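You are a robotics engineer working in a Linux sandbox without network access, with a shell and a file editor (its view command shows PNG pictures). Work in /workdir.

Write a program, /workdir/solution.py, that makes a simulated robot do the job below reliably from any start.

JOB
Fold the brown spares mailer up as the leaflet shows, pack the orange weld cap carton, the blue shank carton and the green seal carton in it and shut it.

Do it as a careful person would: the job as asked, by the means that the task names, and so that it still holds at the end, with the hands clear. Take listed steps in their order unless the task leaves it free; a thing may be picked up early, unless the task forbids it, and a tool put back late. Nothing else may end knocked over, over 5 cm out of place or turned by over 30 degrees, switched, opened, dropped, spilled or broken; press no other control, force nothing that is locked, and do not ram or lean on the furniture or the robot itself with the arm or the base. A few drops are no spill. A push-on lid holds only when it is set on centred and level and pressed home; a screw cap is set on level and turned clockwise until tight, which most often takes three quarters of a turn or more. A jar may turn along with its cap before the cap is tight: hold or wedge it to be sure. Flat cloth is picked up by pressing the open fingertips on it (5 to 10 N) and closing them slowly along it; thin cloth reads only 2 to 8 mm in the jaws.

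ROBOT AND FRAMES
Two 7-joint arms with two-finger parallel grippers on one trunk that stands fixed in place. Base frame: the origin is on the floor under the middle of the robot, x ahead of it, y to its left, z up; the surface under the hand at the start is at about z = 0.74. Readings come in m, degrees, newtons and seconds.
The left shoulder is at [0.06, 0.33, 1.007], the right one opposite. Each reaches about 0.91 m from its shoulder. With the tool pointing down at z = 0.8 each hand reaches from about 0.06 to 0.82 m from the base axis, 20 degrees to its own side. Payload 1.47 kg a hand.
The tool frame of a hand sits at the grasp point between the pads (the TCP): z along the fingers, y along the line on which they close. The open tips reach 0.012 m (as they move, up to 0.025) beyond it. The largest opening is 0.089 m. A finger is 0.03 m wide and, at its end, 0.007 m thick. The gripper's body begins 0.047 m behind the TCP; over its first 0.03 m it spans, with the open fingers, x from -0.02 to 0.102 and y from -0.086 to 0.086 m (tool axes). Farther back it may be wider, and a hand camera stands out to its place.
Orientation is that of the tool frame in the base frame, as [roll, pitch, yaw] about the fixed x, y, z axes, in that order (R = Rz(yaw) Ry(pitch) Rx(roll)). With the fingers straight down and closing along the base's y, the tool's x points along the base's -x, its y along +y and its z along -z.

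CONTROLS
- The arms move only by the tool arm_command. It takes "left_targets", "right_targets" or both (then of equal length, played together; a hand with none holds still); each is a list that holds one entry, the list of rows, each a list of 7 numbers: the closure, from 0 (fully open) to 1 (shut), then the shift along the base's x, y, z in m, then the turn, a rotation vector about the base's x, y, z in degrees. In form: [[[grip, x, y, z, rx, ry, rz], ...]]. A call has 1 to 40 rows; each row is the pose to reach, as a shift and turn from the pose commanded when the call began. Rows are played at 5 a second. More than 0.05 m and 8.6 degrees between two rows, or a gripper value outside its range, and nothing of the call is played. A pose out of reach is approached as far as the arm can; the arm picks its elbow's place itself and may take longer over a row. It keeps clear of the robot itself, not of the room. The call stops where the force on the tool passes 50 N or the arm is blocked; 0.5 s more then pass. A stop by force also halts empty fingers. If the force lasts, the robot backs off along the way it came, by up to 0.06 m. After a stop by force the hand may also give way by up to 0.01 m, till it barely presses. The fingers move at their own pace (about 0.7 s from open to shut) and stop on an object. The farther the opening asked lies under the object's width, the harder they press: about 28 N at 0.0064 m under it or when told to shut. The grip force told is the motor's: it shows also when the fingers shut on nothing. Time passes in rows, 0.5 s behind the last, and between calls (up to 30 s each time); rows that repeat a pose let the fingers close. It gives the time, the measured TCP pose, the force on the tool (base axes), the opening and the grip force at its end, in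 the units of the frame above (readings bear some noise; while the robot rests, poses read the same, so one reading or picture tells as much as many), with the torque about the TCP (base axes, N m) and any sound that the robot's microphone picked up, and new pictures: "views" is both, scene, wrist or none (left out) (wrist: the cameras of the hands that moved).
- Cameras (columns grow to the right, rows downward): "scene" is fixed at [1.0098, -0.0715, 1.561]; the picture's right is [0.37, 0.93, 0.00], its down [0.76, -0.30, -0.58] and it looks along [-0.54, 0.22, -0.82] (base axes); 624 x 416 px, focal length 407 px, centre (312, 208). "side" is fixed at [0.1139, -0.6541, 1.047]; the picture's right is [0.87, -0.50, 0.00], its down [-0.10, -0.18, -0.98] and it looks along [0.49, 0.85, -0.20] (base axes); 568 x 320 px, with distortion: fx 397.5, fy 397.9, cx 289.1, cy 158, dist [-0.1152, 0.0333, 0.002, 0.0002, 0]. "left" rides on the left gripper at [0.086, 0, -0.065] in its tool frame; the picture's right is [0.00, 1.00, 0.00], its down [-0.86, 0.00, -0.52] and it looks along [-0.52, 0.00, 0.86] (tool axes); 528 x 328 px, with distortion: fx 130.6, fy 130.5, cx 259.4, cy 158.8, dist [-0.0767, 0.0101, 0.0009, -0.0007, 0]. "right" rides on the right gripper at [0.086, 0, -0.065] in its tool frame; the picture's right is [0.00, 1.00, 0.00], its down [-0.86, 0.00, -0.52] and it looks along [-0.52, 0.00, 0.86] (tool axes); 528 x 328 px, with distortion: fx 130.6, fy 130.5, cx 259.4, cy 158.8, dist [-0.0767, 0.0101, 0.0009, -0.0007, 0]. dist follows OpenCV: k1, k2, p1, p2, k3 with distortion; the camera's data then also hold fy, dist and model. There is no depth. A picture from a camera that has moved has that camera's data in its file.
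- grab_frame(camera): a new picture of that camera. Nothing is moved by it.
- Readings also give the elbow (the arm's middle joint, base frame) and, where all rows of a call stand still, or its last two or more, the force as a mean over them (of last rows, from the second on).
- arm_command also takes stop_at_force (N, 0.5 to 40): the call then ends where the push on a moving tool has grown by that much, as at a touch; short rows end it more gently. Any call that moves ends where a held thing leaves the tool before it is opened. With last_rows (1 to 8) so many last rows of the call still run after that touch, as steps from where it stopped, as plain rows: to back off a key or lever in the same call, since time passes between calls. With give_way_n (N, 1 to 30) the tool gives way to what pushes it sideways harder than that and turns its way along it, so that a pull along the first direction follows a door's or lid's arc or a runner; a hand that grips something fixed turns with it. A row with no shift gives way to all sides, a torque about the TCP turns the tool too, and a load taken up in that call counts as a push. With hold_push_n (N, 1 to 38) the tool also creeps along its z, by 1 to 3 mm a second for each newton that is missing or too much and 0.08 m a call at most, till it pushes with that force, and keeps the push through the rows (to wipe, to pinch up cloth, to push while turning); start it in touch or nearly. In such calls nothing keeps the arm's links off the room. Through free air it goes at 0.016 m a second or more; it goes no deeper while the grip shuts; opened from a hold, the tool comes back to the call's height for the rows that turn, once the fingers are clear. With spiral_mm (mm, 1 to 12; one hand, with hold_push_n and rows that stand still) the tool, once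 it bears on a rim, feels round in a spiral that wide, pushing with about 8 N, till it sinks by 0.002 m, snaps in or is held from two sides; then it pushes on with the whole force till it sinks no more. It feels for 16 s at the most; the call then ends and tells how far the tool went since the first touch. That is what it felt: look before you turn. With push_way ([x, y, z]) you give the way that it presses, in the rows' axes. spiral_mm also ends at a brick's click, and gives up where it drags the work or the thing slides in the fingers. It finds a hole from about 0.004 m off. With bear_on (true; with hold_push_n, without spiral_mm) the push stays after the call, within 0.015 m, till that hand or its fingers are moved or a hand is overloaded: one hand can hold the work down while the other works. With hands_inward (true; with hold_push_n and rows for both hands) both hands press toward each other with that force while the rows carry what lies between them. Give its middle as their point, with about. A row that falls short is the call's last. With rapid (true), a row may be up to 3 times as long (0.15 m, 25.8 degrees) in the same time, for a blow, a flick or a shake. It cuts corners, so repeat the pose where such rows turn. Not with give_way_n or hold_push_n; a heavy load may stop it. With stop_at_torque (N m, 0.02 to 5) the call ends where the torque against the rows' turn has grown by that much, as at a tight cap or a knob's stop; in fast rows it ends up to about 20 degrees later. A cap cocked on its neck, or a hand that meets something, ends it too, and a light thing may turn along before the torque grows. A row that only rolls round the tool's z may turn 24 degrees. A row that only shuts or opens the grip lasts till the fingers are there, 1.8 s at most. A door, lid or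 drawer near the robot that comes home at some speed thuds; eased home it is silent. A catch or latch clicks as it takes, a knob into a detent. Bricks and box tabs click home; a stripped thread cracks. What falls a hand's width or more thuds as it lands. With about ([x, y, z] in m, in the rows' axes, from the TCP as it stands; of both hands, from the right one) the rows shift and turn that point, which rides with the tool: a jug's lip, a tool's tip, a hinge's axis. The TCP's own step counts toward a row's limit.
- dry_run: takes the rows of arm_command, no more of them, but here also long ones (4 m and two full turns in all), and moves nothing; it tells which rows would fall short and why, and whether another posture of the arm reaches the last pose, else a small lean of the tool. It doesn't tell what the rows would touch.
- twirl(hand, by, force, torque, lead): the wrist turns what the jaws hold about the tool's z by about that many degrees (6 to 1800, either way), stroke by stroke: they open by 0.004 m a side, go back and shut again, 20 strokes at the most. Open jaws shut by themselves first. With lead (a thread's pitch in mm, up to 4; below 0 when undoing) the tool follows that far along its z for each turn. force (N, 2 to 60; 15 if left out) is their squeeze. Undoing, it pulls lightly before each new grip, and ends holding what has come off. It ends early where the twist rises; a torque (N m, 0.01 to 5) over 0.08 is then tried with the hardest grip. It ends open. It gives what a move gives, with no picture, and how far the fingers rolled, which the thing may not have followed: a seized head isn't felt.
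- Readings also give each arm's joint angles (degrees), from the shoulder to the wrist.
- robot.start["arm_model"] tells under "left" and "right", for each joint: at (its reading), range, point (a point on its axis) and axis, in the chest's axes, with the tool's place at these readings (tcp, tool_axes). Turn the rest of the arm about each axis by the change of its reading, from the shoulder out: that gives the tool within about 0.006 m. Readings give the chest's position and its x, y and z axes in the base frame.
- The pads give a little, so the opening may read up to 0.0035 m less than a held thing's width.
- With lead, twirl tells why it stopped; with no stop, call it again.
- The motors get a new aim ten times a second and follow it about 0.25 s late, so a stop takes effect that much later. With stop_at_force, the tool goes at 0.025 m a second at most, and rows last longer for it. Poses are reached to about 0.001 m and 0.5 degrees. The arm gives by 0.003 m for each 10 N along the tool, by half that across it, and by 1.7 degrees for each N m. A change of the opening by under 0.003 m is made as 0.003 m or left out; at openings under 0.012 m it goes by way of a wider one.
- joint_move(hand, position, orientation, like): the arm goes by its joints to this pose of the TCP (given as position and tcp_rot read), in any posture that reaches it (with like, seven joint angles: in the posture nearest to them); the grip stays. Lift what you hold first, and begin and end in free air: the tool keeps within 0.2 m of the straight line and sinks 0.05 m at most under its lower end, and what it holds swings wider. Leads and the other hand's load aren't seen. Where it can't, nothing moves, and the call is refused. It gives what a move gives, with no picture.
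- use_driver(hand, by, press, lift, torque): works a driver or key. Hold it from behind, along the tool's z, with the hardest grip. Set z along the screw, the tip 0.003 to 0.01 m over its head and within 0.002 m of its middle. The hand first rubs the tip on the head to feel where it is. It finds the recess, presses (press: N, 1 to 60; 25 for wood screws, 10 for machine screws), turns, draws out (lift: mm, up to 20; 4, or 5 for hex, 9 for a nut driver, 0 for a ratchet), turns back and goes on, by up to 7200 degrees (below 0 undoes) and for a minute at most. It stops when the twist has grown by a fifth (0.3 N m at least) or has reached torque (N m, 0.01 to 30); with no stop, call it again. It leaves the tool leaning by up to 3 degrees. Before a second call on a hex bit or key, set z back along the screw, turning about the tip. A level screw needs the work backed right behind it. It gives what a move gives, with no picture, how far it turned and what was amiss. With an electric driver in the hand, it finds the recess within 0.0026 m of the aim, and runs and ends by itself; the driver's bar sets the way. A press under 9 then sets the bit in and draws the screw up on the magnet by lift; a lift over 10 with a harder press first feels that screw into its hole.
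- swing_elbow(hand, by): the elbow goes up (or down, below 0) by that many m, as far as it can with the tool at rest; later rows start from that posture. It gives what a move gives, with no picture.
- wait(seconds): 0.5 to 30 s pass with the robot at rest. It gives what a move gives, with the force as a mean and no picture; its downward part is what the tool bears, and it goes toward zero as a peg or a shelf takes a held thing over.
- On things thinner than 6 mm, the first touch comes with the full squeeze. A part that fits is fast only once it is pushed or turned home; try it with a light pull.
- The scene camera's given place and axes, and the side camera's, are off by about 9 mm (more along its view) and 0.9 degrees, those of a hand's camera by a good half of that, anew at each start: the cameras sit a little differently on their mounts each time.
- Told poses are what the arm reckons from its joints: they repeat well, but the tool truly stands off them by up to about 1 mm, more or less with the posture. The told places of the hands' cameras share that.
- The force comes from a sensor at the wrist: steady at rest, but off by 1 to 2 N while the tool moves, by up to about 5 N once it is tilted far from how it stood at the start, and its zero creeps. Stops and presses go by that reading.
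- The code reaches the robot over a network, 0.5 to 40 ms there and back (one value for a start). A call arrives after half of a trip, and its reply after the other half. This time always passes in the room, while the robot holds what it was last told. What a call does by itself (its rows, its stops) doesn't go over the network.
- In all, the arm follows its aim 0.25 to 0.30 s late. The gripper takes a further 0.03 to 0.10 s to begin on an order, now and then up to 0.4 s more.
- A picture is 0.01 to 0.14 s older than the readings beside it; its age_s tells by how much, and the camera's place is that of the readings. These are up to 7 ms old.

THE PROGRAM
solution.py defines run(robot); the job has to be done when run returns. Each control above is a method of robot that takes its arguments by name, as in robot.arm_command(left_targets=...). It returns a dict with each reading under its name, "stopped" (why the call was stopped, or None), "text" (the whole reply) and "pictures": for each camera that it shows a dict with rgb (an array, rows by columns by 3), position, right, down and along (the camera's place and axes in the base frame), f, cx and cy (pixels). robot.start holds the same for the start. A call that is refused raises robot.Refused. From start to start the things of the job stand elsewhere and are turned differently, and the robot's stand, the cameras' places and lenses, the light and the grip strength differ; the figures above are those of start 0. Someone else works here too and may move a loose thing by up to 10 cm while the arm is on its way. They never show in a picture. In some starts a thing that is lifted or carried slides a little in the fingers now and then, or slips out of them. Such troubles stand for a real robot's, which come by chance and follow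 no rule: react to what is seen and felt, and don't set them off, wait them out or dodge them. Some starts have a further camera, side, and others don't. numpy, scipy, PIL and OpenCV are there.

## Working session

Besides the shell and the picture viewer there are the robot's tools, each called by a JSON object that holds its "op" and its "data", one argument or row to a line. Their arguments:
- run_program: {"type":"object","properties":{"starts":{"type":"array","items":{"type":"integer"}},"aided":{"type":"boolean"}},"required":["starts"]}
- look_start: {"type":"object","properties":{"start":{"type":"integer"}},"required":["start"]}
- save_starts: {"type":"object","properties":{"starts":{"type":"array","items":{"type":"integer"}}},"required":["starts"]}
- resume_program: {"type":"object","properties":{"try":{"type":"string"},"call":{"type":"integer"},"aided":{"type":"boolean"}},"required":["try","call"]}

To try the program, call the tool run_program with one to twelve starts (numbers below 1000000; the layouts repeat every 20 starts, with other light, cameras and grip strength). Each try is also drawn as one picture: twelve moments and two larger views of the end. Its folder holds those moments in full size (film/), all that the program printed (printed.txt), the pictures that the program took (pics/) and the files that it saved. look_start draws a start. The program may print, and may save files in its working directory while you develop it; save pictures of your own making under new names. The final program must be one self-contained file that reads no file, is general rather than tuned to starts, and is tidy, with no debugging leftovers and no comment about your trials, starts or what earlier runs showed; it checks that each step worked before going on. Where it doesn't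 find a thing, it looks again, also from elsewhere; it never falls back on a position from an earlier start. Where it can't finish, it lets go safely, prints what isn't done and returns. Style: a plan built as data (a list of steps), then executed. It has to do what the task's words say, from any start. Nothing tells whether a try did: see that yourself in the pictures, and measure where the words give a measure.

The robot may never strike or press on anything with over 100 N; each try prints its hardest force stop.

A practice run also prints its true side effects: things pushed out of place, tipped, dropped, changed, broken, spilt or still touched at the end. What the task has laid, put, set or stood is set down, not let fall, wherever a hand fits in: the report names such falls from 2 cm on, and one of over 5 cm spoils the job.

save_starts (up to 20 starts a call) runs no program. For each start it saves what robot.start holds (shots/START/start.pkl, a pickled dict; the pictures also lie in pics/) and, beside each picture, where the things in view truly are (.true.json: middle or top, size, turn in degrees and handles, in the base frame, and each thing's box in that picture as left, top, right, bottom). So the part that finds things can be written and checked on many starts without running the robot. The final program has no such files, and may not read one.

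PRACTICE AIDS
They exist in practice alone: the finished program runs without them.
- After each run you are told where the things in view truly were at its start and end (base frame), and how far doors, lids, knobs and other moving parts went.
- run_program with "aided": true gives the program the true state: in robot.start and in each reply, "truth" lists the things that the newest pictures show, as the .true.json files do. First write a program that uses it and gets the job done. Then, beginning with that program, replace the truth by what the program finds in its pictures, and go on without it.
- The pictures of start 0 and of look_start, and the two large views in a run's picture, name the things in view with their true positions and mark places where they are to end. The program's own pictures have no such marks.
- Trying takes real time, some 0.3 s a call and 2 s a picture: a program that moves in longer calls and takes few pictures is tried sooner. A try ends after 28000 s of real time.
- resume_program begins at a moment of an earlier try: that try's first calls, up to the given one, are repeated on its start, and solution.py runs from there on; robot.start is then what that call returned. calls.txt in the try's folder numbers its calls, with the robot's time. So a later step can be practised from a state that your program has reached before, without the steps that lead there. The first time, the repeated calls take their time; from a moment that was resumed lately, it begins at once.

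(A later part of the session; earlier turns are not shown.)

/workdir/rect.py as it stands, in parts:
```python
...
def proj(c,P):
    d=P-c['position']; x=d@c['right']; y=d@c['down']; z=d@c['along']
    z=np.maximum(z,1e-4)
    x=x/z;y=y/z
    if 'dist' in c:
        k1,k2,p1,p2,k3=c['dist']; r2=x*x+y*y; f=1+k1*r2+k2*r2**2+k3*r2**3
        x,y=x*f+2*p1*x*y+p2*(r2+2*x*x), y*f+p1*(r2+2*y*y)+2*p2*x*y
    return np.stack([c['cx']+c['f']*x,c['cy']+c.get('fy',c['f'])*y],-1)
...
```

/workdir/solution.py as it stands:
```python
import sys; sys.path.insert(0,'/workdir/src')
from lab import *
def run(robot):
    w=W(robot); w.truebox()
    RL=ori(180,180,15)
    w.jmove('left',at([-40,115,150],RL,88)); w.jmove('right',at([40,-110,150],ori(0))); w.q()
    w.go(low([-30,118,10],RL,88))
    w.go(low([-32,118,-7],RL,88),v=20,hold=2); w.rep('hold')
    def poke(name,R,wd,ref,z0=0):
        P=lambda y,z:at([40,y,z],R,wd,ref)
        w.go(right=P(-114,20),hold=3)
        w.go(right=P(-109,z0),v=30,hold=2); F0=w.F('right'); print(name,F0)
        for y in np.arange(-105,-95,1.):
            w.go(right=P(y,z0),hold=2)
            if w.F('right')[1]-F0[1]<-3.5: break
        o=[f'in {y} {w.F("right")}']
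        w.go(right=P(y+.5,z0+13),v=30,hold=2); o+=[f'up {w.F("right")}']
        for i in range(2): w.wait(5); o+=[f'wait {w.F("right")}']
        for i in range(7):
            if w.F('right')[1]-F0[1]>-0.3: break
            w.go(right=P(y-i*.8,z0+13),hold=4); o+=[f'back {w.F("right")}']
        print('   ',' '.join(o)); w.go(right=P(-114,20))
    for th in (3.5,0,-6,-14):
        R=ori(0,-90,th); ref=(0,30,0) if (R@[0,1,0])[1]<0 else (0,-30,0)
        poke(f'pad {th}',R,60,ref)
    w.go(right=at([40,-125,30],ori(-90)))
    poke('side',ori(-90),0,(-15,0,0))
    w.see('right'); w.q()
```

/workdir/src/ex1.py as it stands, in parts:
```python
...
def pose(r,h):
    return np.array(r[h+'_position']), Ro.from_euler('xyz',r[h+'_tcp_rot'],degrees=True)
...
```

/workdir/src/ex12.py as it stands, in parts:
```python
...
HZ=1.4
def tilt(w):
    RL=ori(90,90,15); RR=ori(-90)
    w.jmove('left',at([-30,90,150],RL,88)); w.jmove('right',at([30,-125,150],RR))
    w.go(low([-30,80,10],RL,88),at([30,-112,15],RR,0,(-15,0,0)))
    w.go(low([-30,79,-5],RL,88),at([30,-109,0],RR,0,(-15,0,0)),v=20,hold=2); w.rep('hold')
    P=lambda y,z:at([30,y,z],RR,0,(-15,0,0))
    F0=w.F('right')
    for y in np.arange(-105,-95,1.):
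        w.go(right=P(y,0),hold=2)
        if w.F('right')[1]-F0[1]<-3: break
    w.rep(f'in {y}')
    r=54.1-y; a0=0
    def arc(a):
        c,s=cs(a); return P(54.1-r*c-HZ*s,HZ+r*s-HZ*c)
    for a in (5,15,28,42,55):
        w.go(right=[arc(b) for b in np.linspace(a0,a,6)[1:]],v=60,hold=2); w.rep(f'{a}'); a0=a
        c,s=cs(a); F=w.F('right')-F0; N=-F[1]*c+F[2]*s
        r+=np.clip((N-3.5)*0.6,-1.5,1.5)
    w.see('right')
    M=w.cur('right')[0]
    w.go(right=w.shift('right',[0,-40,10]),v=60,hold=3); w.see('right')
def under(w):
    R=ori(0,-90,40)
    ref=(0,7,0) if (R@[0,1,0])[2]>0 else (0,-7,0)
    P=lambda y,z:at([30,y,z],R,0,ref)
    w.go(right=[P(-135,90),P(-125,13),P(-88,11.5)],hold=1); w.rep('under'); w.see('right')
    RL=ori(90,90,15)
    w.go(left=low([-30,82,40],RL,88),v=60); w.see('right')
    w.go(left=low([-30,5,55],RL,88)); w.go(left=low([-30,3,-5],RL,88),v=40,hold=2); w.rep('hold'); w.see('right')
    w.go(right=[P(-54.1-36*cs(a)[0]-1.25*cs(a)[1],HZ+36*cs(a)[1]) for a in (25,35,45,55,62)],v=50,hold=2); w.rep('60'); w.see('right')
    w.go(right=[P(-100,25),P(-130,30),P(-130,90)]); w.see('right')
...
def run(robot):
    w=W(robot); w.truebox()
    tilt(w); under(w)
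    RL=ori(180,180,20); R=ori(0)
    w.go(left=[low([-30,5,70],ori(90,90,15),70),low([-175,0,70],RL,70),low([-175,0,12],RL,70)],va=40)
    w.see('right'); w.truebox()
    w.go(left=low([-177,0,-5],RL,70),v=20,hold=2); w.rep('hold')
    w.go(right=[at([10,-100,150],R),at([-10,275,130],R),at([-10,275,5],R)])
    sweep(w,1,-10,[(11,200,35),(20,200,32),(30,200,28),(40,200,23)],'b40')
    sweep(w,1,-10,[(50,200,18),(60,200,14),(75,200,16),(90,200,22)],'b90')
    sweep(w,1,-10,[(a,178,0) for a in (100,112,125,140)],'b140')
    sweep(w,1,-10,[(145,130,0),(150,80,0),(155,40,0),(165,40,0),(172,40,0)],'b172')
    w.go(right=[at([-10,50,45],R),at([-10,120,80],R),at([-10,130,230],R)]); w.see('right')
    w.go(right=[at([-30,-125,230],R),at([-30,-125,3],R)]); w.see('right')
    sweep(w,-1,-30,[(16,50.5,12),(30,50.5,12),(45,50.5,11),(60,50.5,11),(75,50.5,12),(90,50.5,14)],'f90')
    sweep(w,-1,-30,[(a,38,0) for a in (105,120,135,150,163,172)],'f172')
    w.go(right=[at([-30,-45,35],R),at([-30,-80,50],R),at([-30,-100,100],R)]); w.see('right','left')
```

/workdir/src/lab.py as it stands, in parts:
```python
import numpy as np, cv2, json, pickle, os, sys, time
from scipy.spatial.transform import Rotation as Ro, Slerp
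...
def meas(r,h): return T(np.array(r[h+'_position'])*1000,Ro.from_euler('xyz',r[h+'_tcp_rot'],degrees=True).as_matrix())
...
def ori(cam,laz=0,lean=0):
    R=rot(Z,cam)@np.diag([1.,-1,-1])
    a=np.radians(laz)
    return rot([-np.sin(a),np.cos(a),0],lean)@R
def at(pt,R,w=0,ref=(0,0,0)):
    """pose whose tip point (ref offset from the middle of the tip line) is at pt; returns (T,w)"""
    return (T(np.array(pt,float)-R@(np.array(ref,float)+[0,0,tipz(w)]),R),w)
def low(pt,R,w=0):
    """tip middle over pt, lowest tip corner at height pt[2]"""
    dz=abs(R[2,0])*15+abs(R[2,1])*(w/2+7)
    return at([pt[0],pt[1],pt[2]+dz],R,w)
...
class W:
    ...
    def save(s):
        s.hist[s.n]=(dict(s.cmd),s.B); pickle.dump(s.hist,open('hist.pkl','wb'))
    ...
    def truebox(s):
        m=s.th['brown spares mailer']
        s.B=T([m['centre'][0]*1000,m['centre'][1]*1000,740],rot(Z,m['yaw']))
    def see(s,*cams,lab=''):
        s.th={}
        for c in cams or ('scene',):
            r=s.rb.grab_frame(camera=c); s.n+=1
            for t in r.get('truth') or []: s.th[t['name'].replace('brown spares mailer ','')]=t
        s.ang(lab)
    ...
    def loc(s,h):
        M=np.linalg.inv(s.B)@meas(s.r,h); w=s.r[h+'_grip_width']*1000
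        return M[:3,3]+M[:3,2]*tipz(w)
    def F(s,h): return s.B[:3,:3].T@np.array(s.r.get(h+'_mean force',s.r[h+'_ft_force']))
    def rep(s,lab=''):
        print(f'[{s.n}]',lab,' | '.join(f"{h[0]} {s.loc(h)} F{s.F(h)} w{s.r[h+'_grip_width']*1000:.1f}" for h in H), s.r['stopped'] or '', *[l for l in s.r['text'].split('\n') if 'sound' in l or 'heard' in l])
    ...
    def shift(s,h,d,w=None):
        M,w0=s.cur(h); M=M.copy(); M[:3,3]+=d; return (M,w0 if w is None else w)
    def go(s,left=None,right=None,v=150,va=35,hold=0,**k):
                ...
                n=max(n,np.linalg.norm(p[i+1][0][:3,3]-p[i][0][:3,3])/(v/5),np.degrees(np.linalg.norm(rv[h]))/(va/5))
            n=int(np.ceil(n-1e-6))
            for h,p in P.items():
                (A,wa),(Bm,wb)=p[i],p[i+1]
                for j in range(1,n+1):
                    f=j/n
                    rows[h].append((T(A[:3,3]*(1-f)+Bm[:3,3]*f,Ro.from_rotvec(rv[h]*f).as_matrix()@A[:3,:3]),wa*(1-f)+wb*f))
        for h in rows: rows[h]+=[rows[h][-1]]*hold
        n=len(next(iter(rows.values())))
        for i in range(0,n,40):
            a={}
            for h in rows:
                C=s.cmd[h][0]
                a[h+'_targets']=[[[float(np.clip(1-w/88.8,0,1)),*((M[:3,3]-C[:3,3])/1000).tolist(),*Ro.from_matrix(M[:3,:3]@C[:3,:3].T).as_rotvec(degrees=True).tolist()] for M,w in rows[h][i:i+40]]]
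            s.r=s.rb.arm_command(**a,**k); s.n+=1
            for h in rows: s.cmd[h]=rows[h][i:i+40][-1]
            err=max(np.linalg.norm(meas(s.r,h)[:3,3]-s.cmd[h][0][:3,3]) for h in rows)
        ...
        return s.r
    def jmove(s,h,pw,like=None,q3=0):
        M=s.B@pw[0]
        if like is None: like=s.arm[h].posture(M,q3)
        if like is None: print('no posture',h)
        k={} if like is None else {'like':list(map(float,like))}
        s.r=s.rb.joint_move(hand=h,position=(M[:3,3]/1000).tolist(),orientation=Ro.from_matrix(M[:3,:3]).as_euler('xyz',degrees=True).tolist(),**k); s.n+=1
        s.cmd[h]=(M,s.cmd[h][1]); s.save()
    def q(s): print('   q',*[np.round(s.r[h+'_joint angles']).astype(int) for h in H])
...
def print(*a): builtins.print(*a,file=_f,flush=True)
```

{"op": "run_program", "data": {
  "starts": [11],
  "aided": true
}}

```text
start 11: the program ran to its end; ended at 120 s after 62 calls; force stops 0; side effects: spares mailer is still touched; spares mailer back is still touched; spares mailer lid is still touched; picture: runs/021_start11/film.png
truly, at the start (base frame, m): brown spares mailer middle [0.445, 0.05, 0.741], turned -99.0 degrees; orange weld cap carton middle [0.409, 0.374, 0.753], turned 71.0 degrees; brown spares mailer inside top [0.449, 0.05, 0.743], turned -99.0 degrees; blue shank carton middle [0.387, -0.355, 0.753], turned 2.0 degrees; green seal carton middle [0.615, 0.353, 0.75], turned -17.0 degrees; brown spares mailer right wall top middle [0.422, -0.096, 0.741], turned to 0.0 degrees (shut 90.0, open 0.0); brown spares mailer right inner wall middle [0.418, -0.124, 0.741], turned to 0.0 degrees (shut 90.0, open 0.0); brown spares mailer right outer wall middle [0.427, -0.067, 0.741], turned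 to -0.0 degrees (shut 90.0, open 0.0); brown spares mailer right back ear middle [0.505, -0.074, 0.741], turned to 0.0 degrees (shut 90.0, open 0.0); brown spares mailer right front ear middle [0.35, -0.049, 0.741], turned to -0.0 degrees (shut 90.0, open 0.0); brown spares mailer left inner wall middle [0.473, 0.224, 0.741], turned to 0.0 degrees (shut 90.0, open 0.0); brown spares mailer right lid wing middle [0.586, -0.074, 0.741], turned to 0.0 degrees (shut 90.0, open 0.0); brown spares mailer left wall top middle [0.468, 0.196, 0.741], turned to 0.0 degrees (shut 90.0, open 0.0); brown spares mailer back wall middle [0.524, 0.038, 0.741], turned to -0.0 degrees (shut 90.0, open 0.0); brown spares mailer left back ear middle [0.54, 0.15, 0.741], turned to 0.0 degrees (shut 90.0, open 0.0); brown spares mailer left outer wall middle [0.464, 0.168, 0.741], turned to -0.0 degrees (shut 90.0, open 0.0)
truly, at the end (base frame, m): brown spares mailer middle [0.449, 0.05, 0.741], turned -99.0 degrees; orange weld cap carton middle [0.409, 0.374, 0.753], turned 71.0 degrees; brown spares mailer inside top [0.453, 0.049, 0.743], turned -99.0 degrees; blue shank carton middle [0.387, -0.355, 0.753], turned 2.0 degrees; green seal carton middle [0.615, 0.353, 0.75], turned -17.0 degrees; brown spares mailer front wall middle [0.371, 0.062, 0.742], turned to 0.0 degrees (shut 90.0, open 0.0); brown spares mailer back wall middle [0.528, 0.038, 0.741], turned to -0.0 degrees (shut 90.0, open 0.0); brown spares mailer lid middle [0.605, 0.026, 0.741], turned to 0.0 degrees (shut 90.0, open 0.0); brown spares mailer right front ear middle [0.354, -0.05, 0.742], turned to 0.0 degrees (shut 90.0, open 0.0); brown spares mailer left lid wing middle [0.621, 0.125, 0.742], turned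 to 0.0 degrees (shut 90.0, open 0.0); brown spares mailer left back ear middle [0.543, 0.15, 0.742], turned to 0.0 degrees (shut 90.0, open 0.0); brown spares mailer right outer wall middle [0.431, -0.068, 0.742], turned to 0.2 degrees (shut 90.0, open 0.0); brown spares mailer tuck flap middle [0.678, 0.014, 0.742], turned to 0.0 degrees (shut 90.0, open 0.0); brown spares mailer right wall top middle [0.426, -0.096, 0.742], turned to -0.0 degrees (shut 90.0, open 0.0); brown spares mailer right lid wing middle [0.59, -0.074, 0.742], turned to 0.0 degrees (shut 90.0, open 0.0); brown spares mailer left outer wall middle [0.467, 0.167, 0.742], turned to 0.3 degrees (shut 90.0, open 0.0)
truly, parts that move: brown spares mailer right wall top turns from 90 (shut) to 0 (open) degrees: 0 at the start, 0 to 0 on the way, -0 at the end; brown spares mailer right inner wall turns from 90 (shut) to 0 (open) degrees: 0 at the start, 0 to 0 on the way, 0 at the end; brown spares mailer right outer wall turns from 90 (shut) to 0 (open) degrees: -0 at the start, -0 to 0.2 on the way, 0.2 at the end; brown spares mailer right back ear turns from 90 (shut) to 0 (open) degrees: 0 at the start, 0 to 0 on the way, 0 at the end; brown spares mailer right front ear turns from 90 (shut) to 0 (open) degrees: -0 at the start, -0 to -0 on the way, 0 at the end; brown spares mailer left inner wall turns from 90 (shut) to 0 (open) degrees: 0 at the start, 0 to 0 on the way, -0 at the end; brown spares mailer right lid wing turns from 90 (shut) to 0 (open) degrees: 0 at the start, 0 to 0 on the way, 0 at the end; brown spares mailer left wall top turns from 90 (shut) to 0 (open) degrees: 0 at the start, 0 to 0 on the way, -0 at the end
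```

```bash
cd /workdir; ./L
```

```text
 q [22 20 0 104 18 54 92] [30 0 23 126 0 54 152]
[4] hold l [-30.6 119.5 6.1] F[0.1 -4.9 14.1] w89.1 | r [39.5 -110.2 162.6] F[0.3 0.2 -0.2] w88.8 
pad 3.5 [-0. 0.4 0.8]
 in -100.0 [0.8 -3.5 0.3] up [0.7 -2.6 -0.7] wait [0.9 -2.6 -0.8] wait [0.8 -2.7 -0.8] back [-0. -1. -0.6] back [-0.2 -0. -0.3] back [-0.2 -0.1 -0.1] back [-0.1 0. -0.1] back [-0.3 -0.1 -0.1] back [-0.3 -0.1 -0.2] back [-0. 0.1 -0.2]
pad 0 [1.7 -0.3 3.5]
 in -99.0 [-0.3 -4. 1.4] up [0. -2.3 -0.4] wait [0.2 -2.5 -0.4] wait [0.3 -2.4 -0.4] back [0.3 -2.4 -0.4] back [-0.1 -1.1 -0.4] back [-0. 0.3 -0.]
pad -6 [2.9 3. 7.4]
 in -101.0 [1.2 -0.7 6.4] up [-0.1 0.1 -0.] wait [-0.1 0.1 -0.1] wait [-0.1 0.2 -0.1] back [-0.1 0.2 -0.1] back [-0.2 0.2 -0.1] back [0. 0.2 0.] back [0.2 0.2 0.1] back [0.2 0.2 0.1] back [0.2 0.2 -0.2] back [0.3 0.1 0.1]
pad -14 [1.8 6. 7.]
SHORT 62 t: 120.3
left_position: [0.5708, 0.065, 0.7585]
left_tcp_rot: [179.7, 14.8, 80.8]
left_ft_force: [0.9, -0.7, 1.0]
left_ft_torque: [0.13, 0.07, -0.05]
left_grip_width: 0.0891
left_grip_force: 0.0
left_joint angles: [22.1, 34.9, 1.9, 106.5, 22.3, 36.6, 86.7]
left_elbow: [0.255, 0.2491, 1.217]
right_position: [0.3693, 0.0201, 0.7647]
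right_tcp_rot: [166.1, 0.0, -98.9]
right_ft_force: [-1.4, -0.7, 1.8]
right_ft_torque: [0.1, -0.06, -0.03]
right_grip_width: 0.0608
right_grip_force: 0.0
right_joint angles: [21.0, 26.1, 24.1, 121.2, 1.0, 43.3, 141.8]
right_elbow: [0.213, -0.248, 1.2491]
right joints allow a turn about the tool's z of: [40.0, -360.0]
chest position: [-0.0001, 0.0, 1.0069]
chest axes: [[1.0, 0.0, 0.0001], [0.0, 1.0, 0.0], [-0.0001, 0.0, 1.0]]
stopped in row 3 (right hand): the held thing left the tool; the commanded pose is now the measured one
```

```bash
cd /workdir
python3 - <<'E'
s=open('src/lab.py').read()
a=s.index("        n=len(next(iter(rows.values())))"); b=s.index("    def jmove")
s=s[:a]+'''        n=len(next(iter(rows.values()))); i=0
        keep={h:s.cmd[h] for h in H if h not in rows}
        while i<n:
            a={}
            for h in rows:
                C=s.cmd[h][0]
                a[h+'_targets']=[[[float(np.clip(1-w/88.8,0,1)),*((M[:3,3]-C[:3,3])/1000).tolist(),*Ro.from_matrix(M[:3,:3]@C[:3,:3].T).as_rotvec(degrees=True).tolist()] for M,w in rows[h][i:i+40]]]
            s.r=s.rb.arm_command(**a,**k); s.n+=1; st=s.r['stopped']
            for h in rows: s.cmd[h]=rows[h][i:i+40][-1]
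            err=max(np.linalg.norm(meas(s.r,h)[:3,3]-s.cmd[h][0][:3,3]) for h in rows)
            if not st and 'hold_push_n' not in k and (err>14 or 'measured one' in s.r['text'] or 'short' in s.r['text']) or st and 'stop_at_force' not in k and 'held thing' not in st:
                print('SHORT',s.n,s.r['text'].split('chest axes')[1]); s.q(); s.save(); raise SystemExit
            if st:
                for h in H: s.cmd[h]=(meas(s.r,h),s.cmd[h][1])
                if 'held thing' not in st: break
                print('   (',st[:70],')')
                i+=max(0,int(re.search(r'row (\\d+)',st).group(1))-1)
                for h in keep: rows[h]=[keep[h]]*n
                continue
            if 'hold_push_n' in k:
                for h in rows: s.cmd[h]=(meas(s.r,h),s.cmd[h][1])
            i+=40
        s.save()
        return s.r
'''+s[b:]
s=s.replace("import numpy as np,","import re, numpy as np,")
open('src/lab.py','w').write(s)
s=open('src/ex12.py').read()
a=s.index("def tilt"); b=s.index("    F0=w.F('right')")
s=s[:a]+'''def tilt(w):
    RL=ori(180,180,15); RR=ori(0,-90,3.5)
    ref=(0,30,0) if (RR@[0,1,0])[1]<0 else (0,-30,0)
    P=lambda y,z:at([40,y,z],RR,60,ref)
    w.jmove('left',at([-40,115,150],RL,88)); w.jmove('right',P(-112,150))
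    w.go(low([-30,118,10],RL,88),P(-112,15))
    w.go(low([-32,118,-7],RL,88),P(-109,0),v=20,hold=2); w.rep('hold')
'''+s[b:]
s=s.replace("<-3: break","<-3.8: break").replace("(N-3.5)*0.6","(N-4)*0.6")
s=s.replace("""        r+=np.clip""","""        if N<0.5: raise SystemExit
        r+=np.clip""")
s=s.replace("w.go(right=w.shift('right',[0,-40,10]),v=60,hold=3)","w.go(right=[w.shift('right',[0,-15,15]),w.shift('right',[0,-150,15],0)],v=100,hold=3)")
s=s.replace("""    RL=ori(90,90,15)
    w.go(left=low([-30,82,40],RL,88),v=60); w.see('right')
    w.go(left=low([-30,5,55],RL,88)); w.go(left=low([-30,3,-5],RL,88)""","""    RL=ori(180,180,15)
    w.go(left=low([-30,118,55],RL,88),v=60); w.see('right')
    w.go(left=low([-40,0,60],RL,60)); w.go(left=low([-42,0,-5],RL,60)""")
s=s.replace("[low([-30,5,70],ori(90,90,15),70),","[low([-40,0,70],RL,70),")
open('src/ex12.py','w').write(s)
E
cp src/ex12.py solution.py
```

```text
(no output)
```

{"op": "run_program", "data": {
  "starts": [11],
  "aided": true
}}

```text
start 11: the program ran to its end; ended at 31 s after 15 calls; force stops 0; side effects: spares mailer back is still touched; spares mailer lid is still touched; picture: runs/022_start11/film.png
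truly, at the start (base frame, m): brown spares mailer middle [0.445, 0.05, 0.741], turned -99.0 degrees; orange weld cap carton middle [0.409, 0.374, 0.753], turned 71.0 degrees; brown spares mailer inside top [0.449, 0.05, 0.743], turned -99.0 degrees; blue shank carton middle [0.387, -0.355, 0.753], turned 2.0 degrees; green seal carton middle [0.615, 0.353, 0.75], turned -17.0 degrees; brown spares mailer right wall top middle [0.422, -0.096, 0.741], turned to 0.0 degrees (shut 90.0, open 0.0); brown spares mailer right inner wall middle [0.418, -0.124, 0.741], turned to 0.0 degrees (shut 90.0, open 0.0); brown spares mailer right outer wall middle [0.427, -0.067, 0.741], turned to -0.0 degrees (shut 90.0, open 0.0); brown spares mailer right back ear middle [0.505, -0.074, 0.741], turned to 0.0 degrees (shut 90.0, open 0.0); brown spares mailer right front ear middle [0.35, -0.049, 0.741], turned to -0.0 degrees (shut 90.0, open 0.0); brown spares mailer left inner wall middle [0.473, 0.224, 0.741], turned to 0.0 degrees (shut 90.0, open 0.0); brown spares mailer right lid wing middle [0.586, -0.074, 0.741], turned to 0.0 degrees (shut 90.0, open 0.0); brown spares mailer left wall top middle [0.468, 0.196, 0.741], turned to 0.0 degrees (shut 90.0, open 0.0); brown spares mailer back wall middle [0.524, 0.038, 0.741], turned to -0.0 degrees (shut 90.0, open 0.0); brown spares mailer left back ear middle [0.54, 0.15, 0.741], turned to 0.0 degrees (shut 90.0, open 0.0); brown spares mailer left outer wall middle [0.464, 0.168, 0.741], turned to -0.0 degrees (shut 90.0, open 0.0)
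truly, at the end (base frame, m): brown spares mailer middle [0.45, 0.05, 0.742], turned -99.0 degrees; orange weld cap carton middle [0.409, 0.374, 0.753], turned 71.0 degrees; brown spares mailer inside top [0.454, 0.049, 0.743], turned -99.0 degrees; blue shank carton middle [0.387, -0.355, 0.753], turned 2.0 degrees; green seal carton middle [0.615, 0.353, 0.75], turned -17.0 degrees; brown spares mailer back wall middle [0.528, 0.038, 0.741], turned to 0.0 degrees (shut 90.0, open 0.0); brown spares mailer lid middle [0.605, 0.026, 0.741], turned to 0.0 degrees (shut 90.0, open 0.0); brown spares mailer left lid wing middle [0.622, 0.125, 0.742], turned to 0.0 degrees (shut 90.0, open 0.0); brown spares mailer left back ear middle [0.544, 0.15, 0.742], turned to 0.0 degrees (shut 90.0, open 0.0); brown spares mailer front wall middle [0.371, 0.062, 0.742], turned to 0.6 degrees (shut 90.0, open 0.0); brown spares mailer right front ear middle [0.355, -0.05, 0.742], turned to -0.1 degrees (shut 90.0, open 0.0); brown spares mailer tuck flap middle [0.679, 0.014, 0.742], turned to 0.0 degrees (shut 90.0, open 0.0); brown spares mailer right outer wall middle [0.432, -0.068, 0.742], turned to 0.1 degrees (shut 90.0, open 0.0); brown spares mailer right lid wing middle [0.591, -0.074, 0.742], turned to 0.0 degrees (shut 90.0, open 0.0); brown spares mailer left outer wall middle [0.468, 0.167, 0.742], turned to 0.1 degrees (shut 90.0, open 0.0); brown spares mailer right wall top middle [0.427, -0.096, 0.742], turned to -0.0 degrees (shut 90.0, open 0.0)
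truly, parts that move: brown spares mailer right wall top turns from 90 (shut) to 0 (open) degrees: 0 at the start, 0 to 0 on the way, -0 at the end; brown spares mailer right inner wall turns from 90 (shut) to 0 (open) degrees: 0 at the start, 0 to 0 on the way, 0 at the end; brown spares mailer right outer wall turns from 90 (shut) to 0 (open) degrees: -0 at the start, -0 to 0.2 on the way, 0.1 at the end; brown spares mailer right back ear turns from 90 (shut) to 0 (open) degrees: 0 at the start, 0 to 0 on the way, 0 at the end; brown spares mailer right front ear turns from 90 (shut) to 0 (open) degrees: -0 at the start, -0.1 to -0 on the way, -0.1 at the end; brown spares mailer left inner wall turns from 90 (shut) to 0 (open) degrees: 0 at the start, 0 to 0 on the way, 0 at the end; brown spares mailer right lid wing turns from 90 (shut) to 0 (open) degrees: 0 at the start, 0 to 0 on the way, 0 at the end; brown spares mailer left wall top turns from 90 (shut) to 0 (open) degrees: 0 at the start, 0 to 0 on the way, 0 at the end
```

```bash
cd /workdir; ./L
```

```text
[4] hold l [-30.5 119.5 6.] F[0. -5.1 14.2] w89.1 | r [40.1 -79.3 2.] F[0.6 0.1 1.4] w59.9 
[12] in -98.0 l [-31.2 122. 6.] F[0.5 -0.7 11.8] w89.1 | r [40.5 -69.9 2.] F[0.8 -4.2 -0.3] w60.8 
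[13] 5 l [-31.2 122.1 5.9] F[0.5 -0.4 11.6] w89.1 | r [40.5 -68.8 14.9] F[1. -3.2 -0.8] w60.8 
[14] 15 l [-31.2 122.1 6.] F[0.6 -0.7 11.7] w89.6 | r [40.6 -62.3 41.6] F[0.3 -1.5 -0.3] w59.9 
[15] 28 l [-31.2 122.1 6.] F[0.5 -0.7 11.7] w89.6 | r [40.4 -49.1 72.7] F[-0.2 -0.1 -0.] w59.9 
```

```bash
cd /workdir; cat > /tmp/g.py <<'E'
import sys; sys.path.insert(0,'/workdir')
import pickle,numpy as np,cv2
from rect import proj
ims=[]
for s in (8,7,2,12,15,3):
  st=pickle.load(open(f'shots/{s}/start.pkl','rb')); row=[]
  for cam in ('right','left','scene'):
    c=st['pictures'][cam]; res=0.001
    ys=np.arange(0.3,-0.3,-res); xs=np.arange(0.27,0.11,-res)
    Y,X=np.meshgrid(ys,xs); P=np.stack([X,Y,X*0+.74],-1)
    uv=proj(c,P).astype(np.float32)
    im=cv2.remap(c['rgb'],uv[...,0],uv[...,1],cv2.INTER_CUBIC)[:,:,::-1].copy()
    for x in np.arange(0.12,0.27,0.02):
        r=int((.27-x)/res); cv2.line(im,(290,r),(310,r),(0,0,255)); cv2.putText(im,f'{x*1000:.0f}',(312,r+4),0,.35,(0,0,255))
    cv2.putText(im,f'{s} {cam}',(3,15),0,.5,(0,0,255),1); row.append(im)
  ims.append(np.hstack(row))
cv2.imwrite('v/g.png',np.vstack(ims))
E
python3 /tmp/g.py
```

```text
(no output)
```

View /workdir/v/g.png

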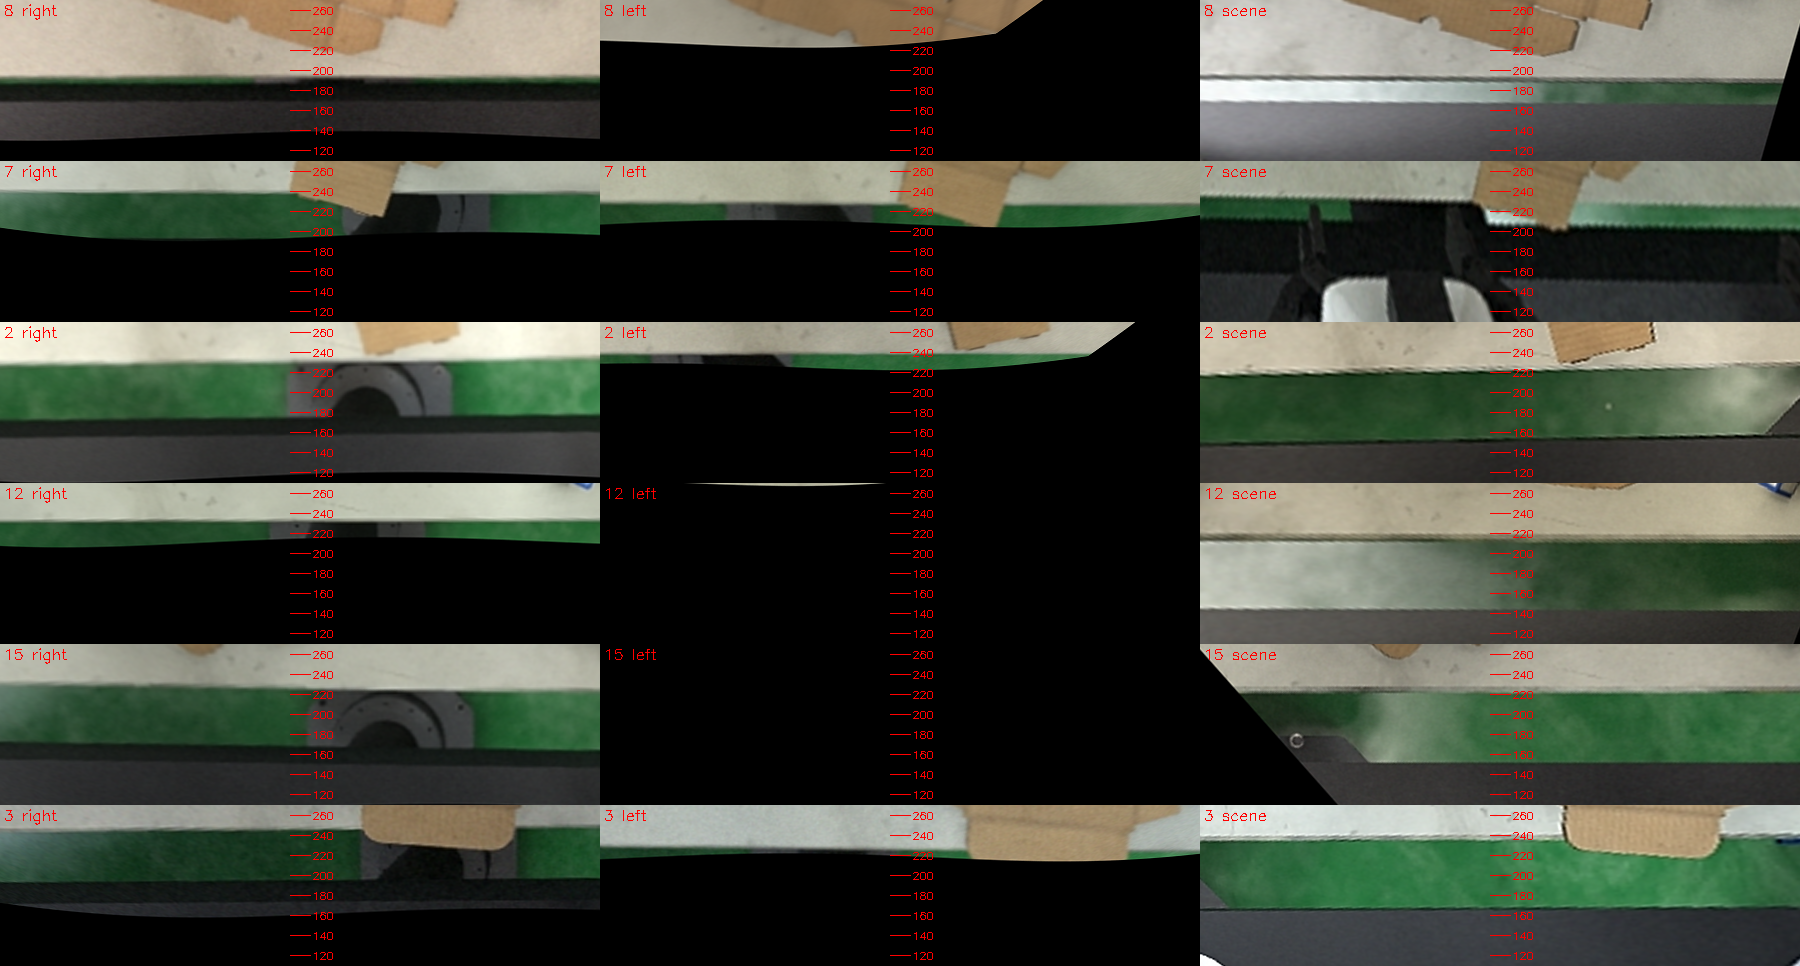

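```bash
cd /workdir
cat > src/ex14.py <<'E'
import sys; sys.path.insert(0,'/workdir/src')
from lab import *
cs=lambda a:(np.cos(np.radians(a)),np.sin(np.radians(a)))
HZ=1.4
def run(robot):
    w=W(robot); w.truebox()
    RL=ori(180,180,15); RR=ori(0,-90,2)
    ref=(0,30,-2) if (RR@[0,1,0])[1]<0 else (0,-30,-2)
    P=lambda y,z:at([40,y,z],RR,60,ref)
    w.jmove('left',at([-40,115,150],RL,88)); w.jmove('right',P(-112,150))
    w.go(low([-30,118,10],RL,88),P(-112,15))
    w.go(low([-32,118,-9],RL,88),P(-109,1.8),v=20,hold=2); w.rep('hold')
    F0=w.F('right')
    for y in np.arange(-105,-95,1.):
        w.go(right=P(y,1.8),hold=2); print(y,w.loc('right'),w.F('right'))
        if w.F('right')[1]-F0[1]<-3: break
    w.see('right')
    r=54.1-y; a0=0
    def arc(a):
        c,s=cs(a); return P(54.1-r*c,1.8+r*s)
    for a in (3,6,9,12,15,19,23,27,32,38,45,52):
        w.go(right=[arc(b) for b in np.linspace(a0,a,3)[1:]],v=60,hold=2); a0=a
        c,s=cs(a); F=w.F('right')-F0; N=-F[1]*c+F[2]*s; L=-F[1]*s-F[2]*c
        p=w.loc('right')+[0,-30,0]
        print(f'{a} r={r:.1f} N={N:.1f} L={L:.1f} true r={np.hypot(56-p[1],p[2]-1.4):.1f} w={w.r["right_grip_width"]*1000:.1f}'); w.see('right')
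        if N<0.5: break
        r+=np.clip((N-3.5)*0.7,-2,2)
    w.go(right=[w.shift('right',[0,-15,15]),w.shift('right',[0,-100,15],0)],v=100,hold=3); w.see('right')
E
cp src/ex14.py solution.py
```

```text
(no output)
```

{"op": "run_program", "data": {
  "starts": [11],
  "aided": true
}}

```text
start 11: the program ran to its end; ended at 42 s after 37 calls; force stops 0; side effects: spares mailer back is still touched; spares mailer lid is still touched; picture: runs/023_start11/film.png
truly, at the start (base frame, m): brown spares mailer middle [0.445, 0.05, 0.741], turned -99.0 degrees; orange weld cap carton middle [0.409, 0.374, 0.753], turned 71.0 degrees; brown spares mailer inside top [0.449, 0.05, 0.743], turned -99.0 degrees; blue shank carton middle [0.387, -0.355, 0.753], turned 2.0 degrees; green seal carton middle [0.615, 0.353, 0.75], turned -17.0 degrees; brown spares mailer right wall top middle [0.422, -0.096, 0.741], turned to 0.0 degrees (shut 90.0, open 0.0); brown spares mailer right inner wall middle [0.418, -0.124, 0.741], turned to 0.0 degrees (shut 90.0, open 0.0); brown spares mailer right outer wall middle [0.427, -0.067, 0.741], turned to -0.0 degrees (shut 90.0, open 0.0); brown spares mailer right back ear middle [0.505, -0.074, 0.741], turned to 0.0 degrees (shut 90.0, open 0.0); brown spares mailer right front ear middle [0.35, -0.049, 0.741], turned to -0.0 degrees (shut 90.0, open 0.0); brown spares mailer left inner wall middle [0.473, 0.224, 0.741], turned to 0.0 degrees (shut 90.0, open 0.0); brown spares mailer right lid wing middle [0.586, -0.074, 0.741], turned to 0.0 degrees (shut 90.0, open 0.0); brown spares mailer left wall top middle [0.468, 0.196, 0.741], turned to 0.0 degrees (shut 90.0, open 0.0); brown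 spares mailer back wall middle [0.524, 0.038, 0.741], turned to -0.0 degrees (shut 90.0, open 0.0); brown spares mailer left back ear middle [0.54, 0.15, 0.741], turned to 0.0 degrees (shut 90.0, open 0.0); brown spares mailer left outer wall middle [0.464, 0.168, 0.741], turned to -0.0 degrees (shut 90.0, open 0.0)
truly, at the end (base frame, m): brown spares mailer middle [0.45, 0.048, 0.755], turned -98.0 degrees; orange weld cap carton middle [0.409, 0.374, 0.753], turned 71.0 degrees; brown spares mailer inside top [0.455, 0.048, 0.755], turned -98.0 degrees; blue shank carton middle [0.387, -0.355, 0.753], turned 2.0 degrees; green seal carton middle [0.615, 0.353, 0.75], turned -17.0 degrees; brown spares mailer back wall middle [0.528, 0.037, 0.742], turned to 13.7 degrees (shut 90.0, open 0.0); brown spares mailer lid middle [0.605, 0.025, 0.741], turned to 0.2 degrees (shut 90.0, open 0.0); brown spares mailer left lid wing middle [0.621, 0.125, 0.742], turned to 0.1 degrees (shut 90.0, open 0.0); brown spares mailer left back ear middle [0.543, 0.149, 0.742], turned to 0.0 degrees (shut 90.0, open 0.0); brown spares mailer tuck flap middle [0.678, 0.014, 0.741], turned to 0.0 degrees (shut 90.0, open 0.0); brown spares mailer front wall middle [0.374, 0.06, 0.774], turned to 0.7 degrees (shut 90.0, open 0.0); brown spares mailer right lid wing middle [0.591, -0.074, 0.742], turned to 0.0 degrees (shut 90.0, open 0.0); brown spares mailer left outer wall middle [0.468, 0.166, 0.755], turned to 1.1 degrees (shut 90.0, open 0.0); brown spares mailer right front ear middle [0.359, -0.052, 0.774], turned to 0.0 degrees (shut 90.0, open 0.0); brown spares mailer right back ear middle [0.509, -0.075, 0.742], turned to 0.0 degrees (shut 90.0, open 0.0); brown spares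 mailer left wall top middle [0.473, 0.195, 0.756], turned to -0.0 degrees (shut 90.0, open 0.0)
truly, parts that move: brown spares mailer right wall top turns from 90 (shut) to 0 (open) degrees: 0 at the start, 0 to 0 on the way, -0 at the end; brown spares mailer right inner wall turns from 90 (shut) to 0 (open) degrees: 0 at the start, 0 to 0 on the way, 0 at the end; brown spares mailer right outer wall turns from 90 (shut) to 0 (open) degrees: -0 at the start, -0 to 0.6 on the way, 0.6 at the end; brown spares mailer right back ear turns from 90 (shut) to 0 (open) degrees: 0 at the start, 0 to 0 on the way, 0 at the end; brown spares mailer right front ear turns from 90 (shut) to 0 (open) degrees: -0 at the start, -0 to -0 on the way, 0 at the end; brown spares mailer left inner wall turns from 90 (shut) to 0 (open) degrees: 0 at the start, 0 to 0 on the way, 0 at the end; brown spares mailer right lid wing turns from 90 (shut) to 0 (open) degrees: 0 at the start, 0 to 0 on the way, 0 at the end; brown spares mailer left wall top turns from 90 (shut) to 0 (open) degrees: 0 at the start, 0 to 0 on the way, -0 at the end
```

```bash
cd /workdir; ./L
```

```text
[4] hold l [-30.7 119.5 6.] F[-0.7 -5.4 17.5] w89.1 | r [40.3 -79. 1.5] F[0.6 -0.9 1.9] w59.9 
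-105.0 [40. -75.7 1.6] [-0.2 -0.9 2.1]
-104.0 [39.9 -74.4 1.5] [0.3 -1.6 2.5]
-103.0 [40.2 -73.8 1.5] [-1. -1.6 2.3]
-102.0 [40.2 -73.9 1.3] [-0. -2.9 3.1]
-101.0 [40.8 -72.8 1.6] [-0.7 -3. 1.6]
-100.0 [40.8 -72.1 1.4] [0.8 -4.5 2.7]
[11] [0.447, 0.049, 0.741] -99.0 0 
3 r=154.1 N=1.4 L=2.5 true r=157.3 w=60.8
[13] [0.448, 0.049, 0.743] -99.0 2 bw=2
6 r=152.6 N=2.7 L=2.6 true r=156.6 w=60.8
[15] [0.448, 0.049, 0.746] -99.0 5 bw=5 fw=1 low=1 row=1
9 r=152.0 N=3.2 L=3.1 true r=156.6 w=60.8
[17] [0.448, 0.049, 0.748] -99.0 7 bw=7 fw=2 low=1 row=1
12 r=151.8 N=3.2 L=3.2 true r=156.4 w=60.8
[19] [0.449, 0.049, 0.751] -99.0 10 bw=10 fw=3 low=1 row=1
15 r=151.6 N=3.4 L=3.3 true r=156.0 w=61.3
[21] [0.449, 0.049, 0.753] -99.0 12 bw=12 fw=4 low=1 row=1
19 r=151.6 N=4.3 L=3.2 true r=155.8 w=61.3
[23] [0.45, 0.048, 0.756] -99.0 16 bw=16 fw=6 low=1 row=1
23 r=152.1 N=2.9 L=3.0 true r=156.0 w=61.3
[25] [0.452, 0.048, 0.76] -99.0 20 bw=19 fw=6 low=1 row=1
27 r=151.8 N=3.9 L=3.4 true r=155.8 w=61.3
[27] [0.453, 0.048, 0.763] -99.0 23 bw=23 fw=6 low=1 row=1
32 r=152.0 N=3.3 L=3.1 true r=155.8 w=61.3
[29] [0.455, 0.048, 0.767] -99.0 28 bw=28 fw=6 low=1 row=1
38 r=151.9 N=4.3 L=2.8 true r=155.6 w=61.6
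[31] [0.458, 0.047, 0.772] -98.0 34 bw=33 fw=6 low=1 row=1
45 r=152.4 N=3.0 L=2.4 true r=155.7 w=61.3
[33] [0.462, 0.047, 0.777] -98.0 41 bw=40 fw=6 low=1 row=1
52 r=152.1 N=5.6 L=2.2 true r=155.9 w=61.6
[35] [0.467, 0.046, 0.782] -98.0 48 bw=47 fw=6 low=1 row=1
[37] [0.45, 0.048, 0.755] -98.0 14 bw=14 fw=1 low=1
```

```bash
cd /workdir
python3 - <<'E'
s=open('src/ex12.py').read()
a=s.index("def tilt"); b=s.index("def under")
s=s[:a]+'''def poke(w,h,cam,hinge,az,L,angles,N0=5.5,lat=0):
    u=np.array([*cs(az),0]); R=ori(cam,az,2); hinge=np.array(hinge,float)
    ref=(0,30*np.sign(R[:,1]@u),-2)
    P=lambda r,a=0,z=1.9:at(hinge+u*r*cs(a)[0]+Z*(z+r*cs(a)[1]),R,60,ref)
    go=lambda p,**k:w.go(**{h:p},**k)
    go(P(L+8,0,20),hold=3); F0=w.F(h)
    go(P(L+4),v=30,hold=2)
    for r in np.arange(L,L-14,-1.5):
        go(P(r),hold=2)
        if (w.F(h)-F0)@u>N0-1: break
    w.rep(f'in {r}'); a0=0; o=''
    for a in angles:
        r1=r-0.18*(min(a,15)-min(a0,15))
        go([P(r*(1-f)+r1*f,a0+(a-a0)*f) for f in (1/3,2/3,1)],v=60,hold=2); a0=a; r=r1
        c,s=cs(a); F=w.F(h)-F0; N=F@u*c+F[2]*s
        o+=f' {a}: r={r:.1f} N={N:.1f} L={F@u*s-F[2]*c:.1f};'
        if N<0.7: print(o); raise SystemExit
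        r+=np.clip((N-N0)*0.5,-2,2)
    print(o); return u
def tilt(w):
    RL=ori(180,180,15)
    w.jmove('left',at([-40,115,150],RL,88)); w.jmove('right',at([40,-82,150],ori(0)))
    w.go(low([-30,118,10],RL,88),at([40,-82,30],ori(0),60))
    w.go(low([-32,118,-9],RL,88),v=20,hold=2); w.rep('hold')
    poke(w,'right',0,[40,54.1,0],-90,158.7,(4,9,15,23,33,45,58))
    w.see('right')
    w.go(right=[w.shift('right',[0,-15,15]),w.shift('right',[0,-130,15],0)],v=100,hold=3); w.see('right')
'''+s[b:]
open('src/ex12.py','w').write(s)
E
cp src/ex12.py solution.py
```

```text
(no output)
```

{"op": "run_program", "data": {
  "starts": [11],
  "aided": true
}}

```text
start 11: the program ran to its end; ended at 27 s after 13 calls; force stops 0; side effects: spares mailer back is still touched; spares mailer lid is still touched; picture: runs/024_start11/film.png
truly, at the start (base frame, m): brown spares mailer middle [0.445, 0.05, 0.741], turned -99.0 degrees; orange weld cap carton middle [0.409, 0.374, 0.753], turned 71.0 degrees; brown spares mailer inside top [0.449, 0.05, 0.743], turned -99.0 degrees; blue shank carton middle [0.387, -0.355, 0.753], turned 2.0 degrees; green seal carton middle [0.615, 0.353, 0.75], turned -17.0 degrees; brown spares mailer right wall top middle [0.422, -0.096, 0.741], turned to 0.0 degrees (shut 90.0, open 0.0); brown spares mailer right inner wall middle [0.418, -0.124, 0.741], turned to 0.0 degrees (shut 90.0, open 0.0); brown spares mailer right outer wall middle [0.427, -0.067, 0.741], turned to -0.0 degrees (shut 90.0, open 0.0); brown spares mailer right back ear middle [0.505, -0.074, 0.741], turned to 0.0 degrees (shut 90.0, open 0.0); brown spares mailer right front ear middle [0.35, -0.049, 0.741], turned to -0.0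 degrees (shut 90.0, open 0.0); brown spares mailer left inner wall middle [0.473, 0.224, 0.741], turned to 0.0 degrees (shut 90.0, open 0.0); brown spares mailer right lid wing middle [0.586, -0.074, 0.741], turned to 0.0 degrees (shut 90.0, open 0.0); brown spares mailer left wall top middle [0.468, 0.196, 0.741], turned to 0.0 degrees (shut 90.0, open 0.0); brown spares mailer back wall middle [0.524, 0.038, 0.741], turned to -0.0 degrees (shut 90.0, open 0.0); brown spares mailer left back ear middle [0.54, 0.15, 0.741], turned to 0.0 degrees (shut 90.0, open 0.0); brown spares mailer left outer wall middle [0.464, 0.168, 0.741], turned to -0.0 degrees (shut 90.0, open 0.0)
truly, at the end (base frame, m): brown spares mailer middle [0.449, 0.049, 0.742], turned -99.0 degrees; orange weld cap carton middle [0.409, 0.374, 0.753], turned 71.0 degrees; brown spares mailer inside top [0.453, 0.048, 0.743], turned -99.0 degrees; blue shank carton middle [0.387, -0.355, 0.753], turned 2.0 degrees; green seal carton middle [0.615, 0.353, 0.75], turned -17.0 degrees; brown spares mailer front wall middle [0.371, 0.061, 0.742], turned to 0.5 degrees (shut 90.0, open 0.0); brown spares mailer back wall middle [0.528, 0.037, 0.741], turned to 0.0 degrees (shut 90.0, open 0.0); brown spares mailer lid middle [0.605, 0.025, 0.741], turned to 0.0 degrees (shut 90.0, open 0.0); brown spares mailer left lid wing middle [0.621, 0.125, 0.742], turned to 0.0 degrees (shut 90.0, open 0.0); brown spares mailer right front ear middle [0.355, -0.052, 0.742], turned to 0.0 degrees (shut 90.0, open 0.0); brown spares mailer left back ear middle [0.543, 0.149, 0.742], turned to 0.0 degrees (shut 90.0, open 0.0); brown spares mailer right outer wall middle [0.431, -0.069, 0.742], turned to 0.4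 degrees (shut 90.0, open 0.0); brown spares mailer tuck flap middle [0.678, 0.014, 0.741], turned to 0.0 degrees (shut 90.0, open 0.0); brown spares mailer right wall top middle [0.427, -0.097, 0.742], turned to 0.0 degrees (shut 90.0, open 0.0); brown spares mailer right lid wing middle [0.591, -0.074, 0.741], turned to 0.0 degrees (shut 90.0, open 0.0); brown spares mailer left outer wall middle [0.467, 0.167, 0.742], turned to 0.4 degrees (shut 90.0, open 0.0)
truly, parts that move: brown spares mailer right wall top turns from 90 (shut) to 0 (open) degrees: 0 at the start, 0 to 0 on the way, 0 at the end; brown spares mailer right inner wall turns from 90 (shut) to 0 (open) degrees: 0 at the start, 0 to 0 on the way, 0 at the end; brown spares mailer right outer wall turns from 90 (shut) to 0 (open) degrees: -0 at the start, -0 to 0.4 on the way, 0.4 at the end; brown spares mailer right back ear turns from 90 (shut) to 0 (open) degrees: 0 at the start, 0 to 0 on the way, 0 at the end; brown spares mailer right front ear turns from 90 (shut) to 0 (open) degrees: -0 at the start, -0 to -0 on the way, 0 at the end; brown spares mailer left inner wall turns from 90 (shut) to 0 (open) degrees: 0 at the start, 0 to 0 on the way, 0 at the end; brown spares mailer right lid wing turns from 90 (shut) to 0 (open) degrees: 0 at the start, 0 to 0 on the way, 0 at the end; brown spares mailer left wall top turns from 90 (shut) to 0 (open) degrees: 0 at the start, 0 to 0 on the way, 0 at the end
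```

```bash
cd /workdir; ./L
```

```text
[4] hold l [-31.2 119.5 5.9] F[-0.7 -5.4 17.1] w89.1 | r [39.8 -82.3 30.4] F[0.3 -0.3 -0.2] w59.9 
[11] in 152.7 l [-31.3 121.2 5.9] F[-0.2 -2.1 15.6] w89.1 | r [39.9 -71.1 1.5] F[1.2 -4.8 3.] w61.3 
 ( stopped in row 3 (right hand): the held thing left the tool; the comma )
 4: r=152.0 N=-0.1 L=0.1;
```

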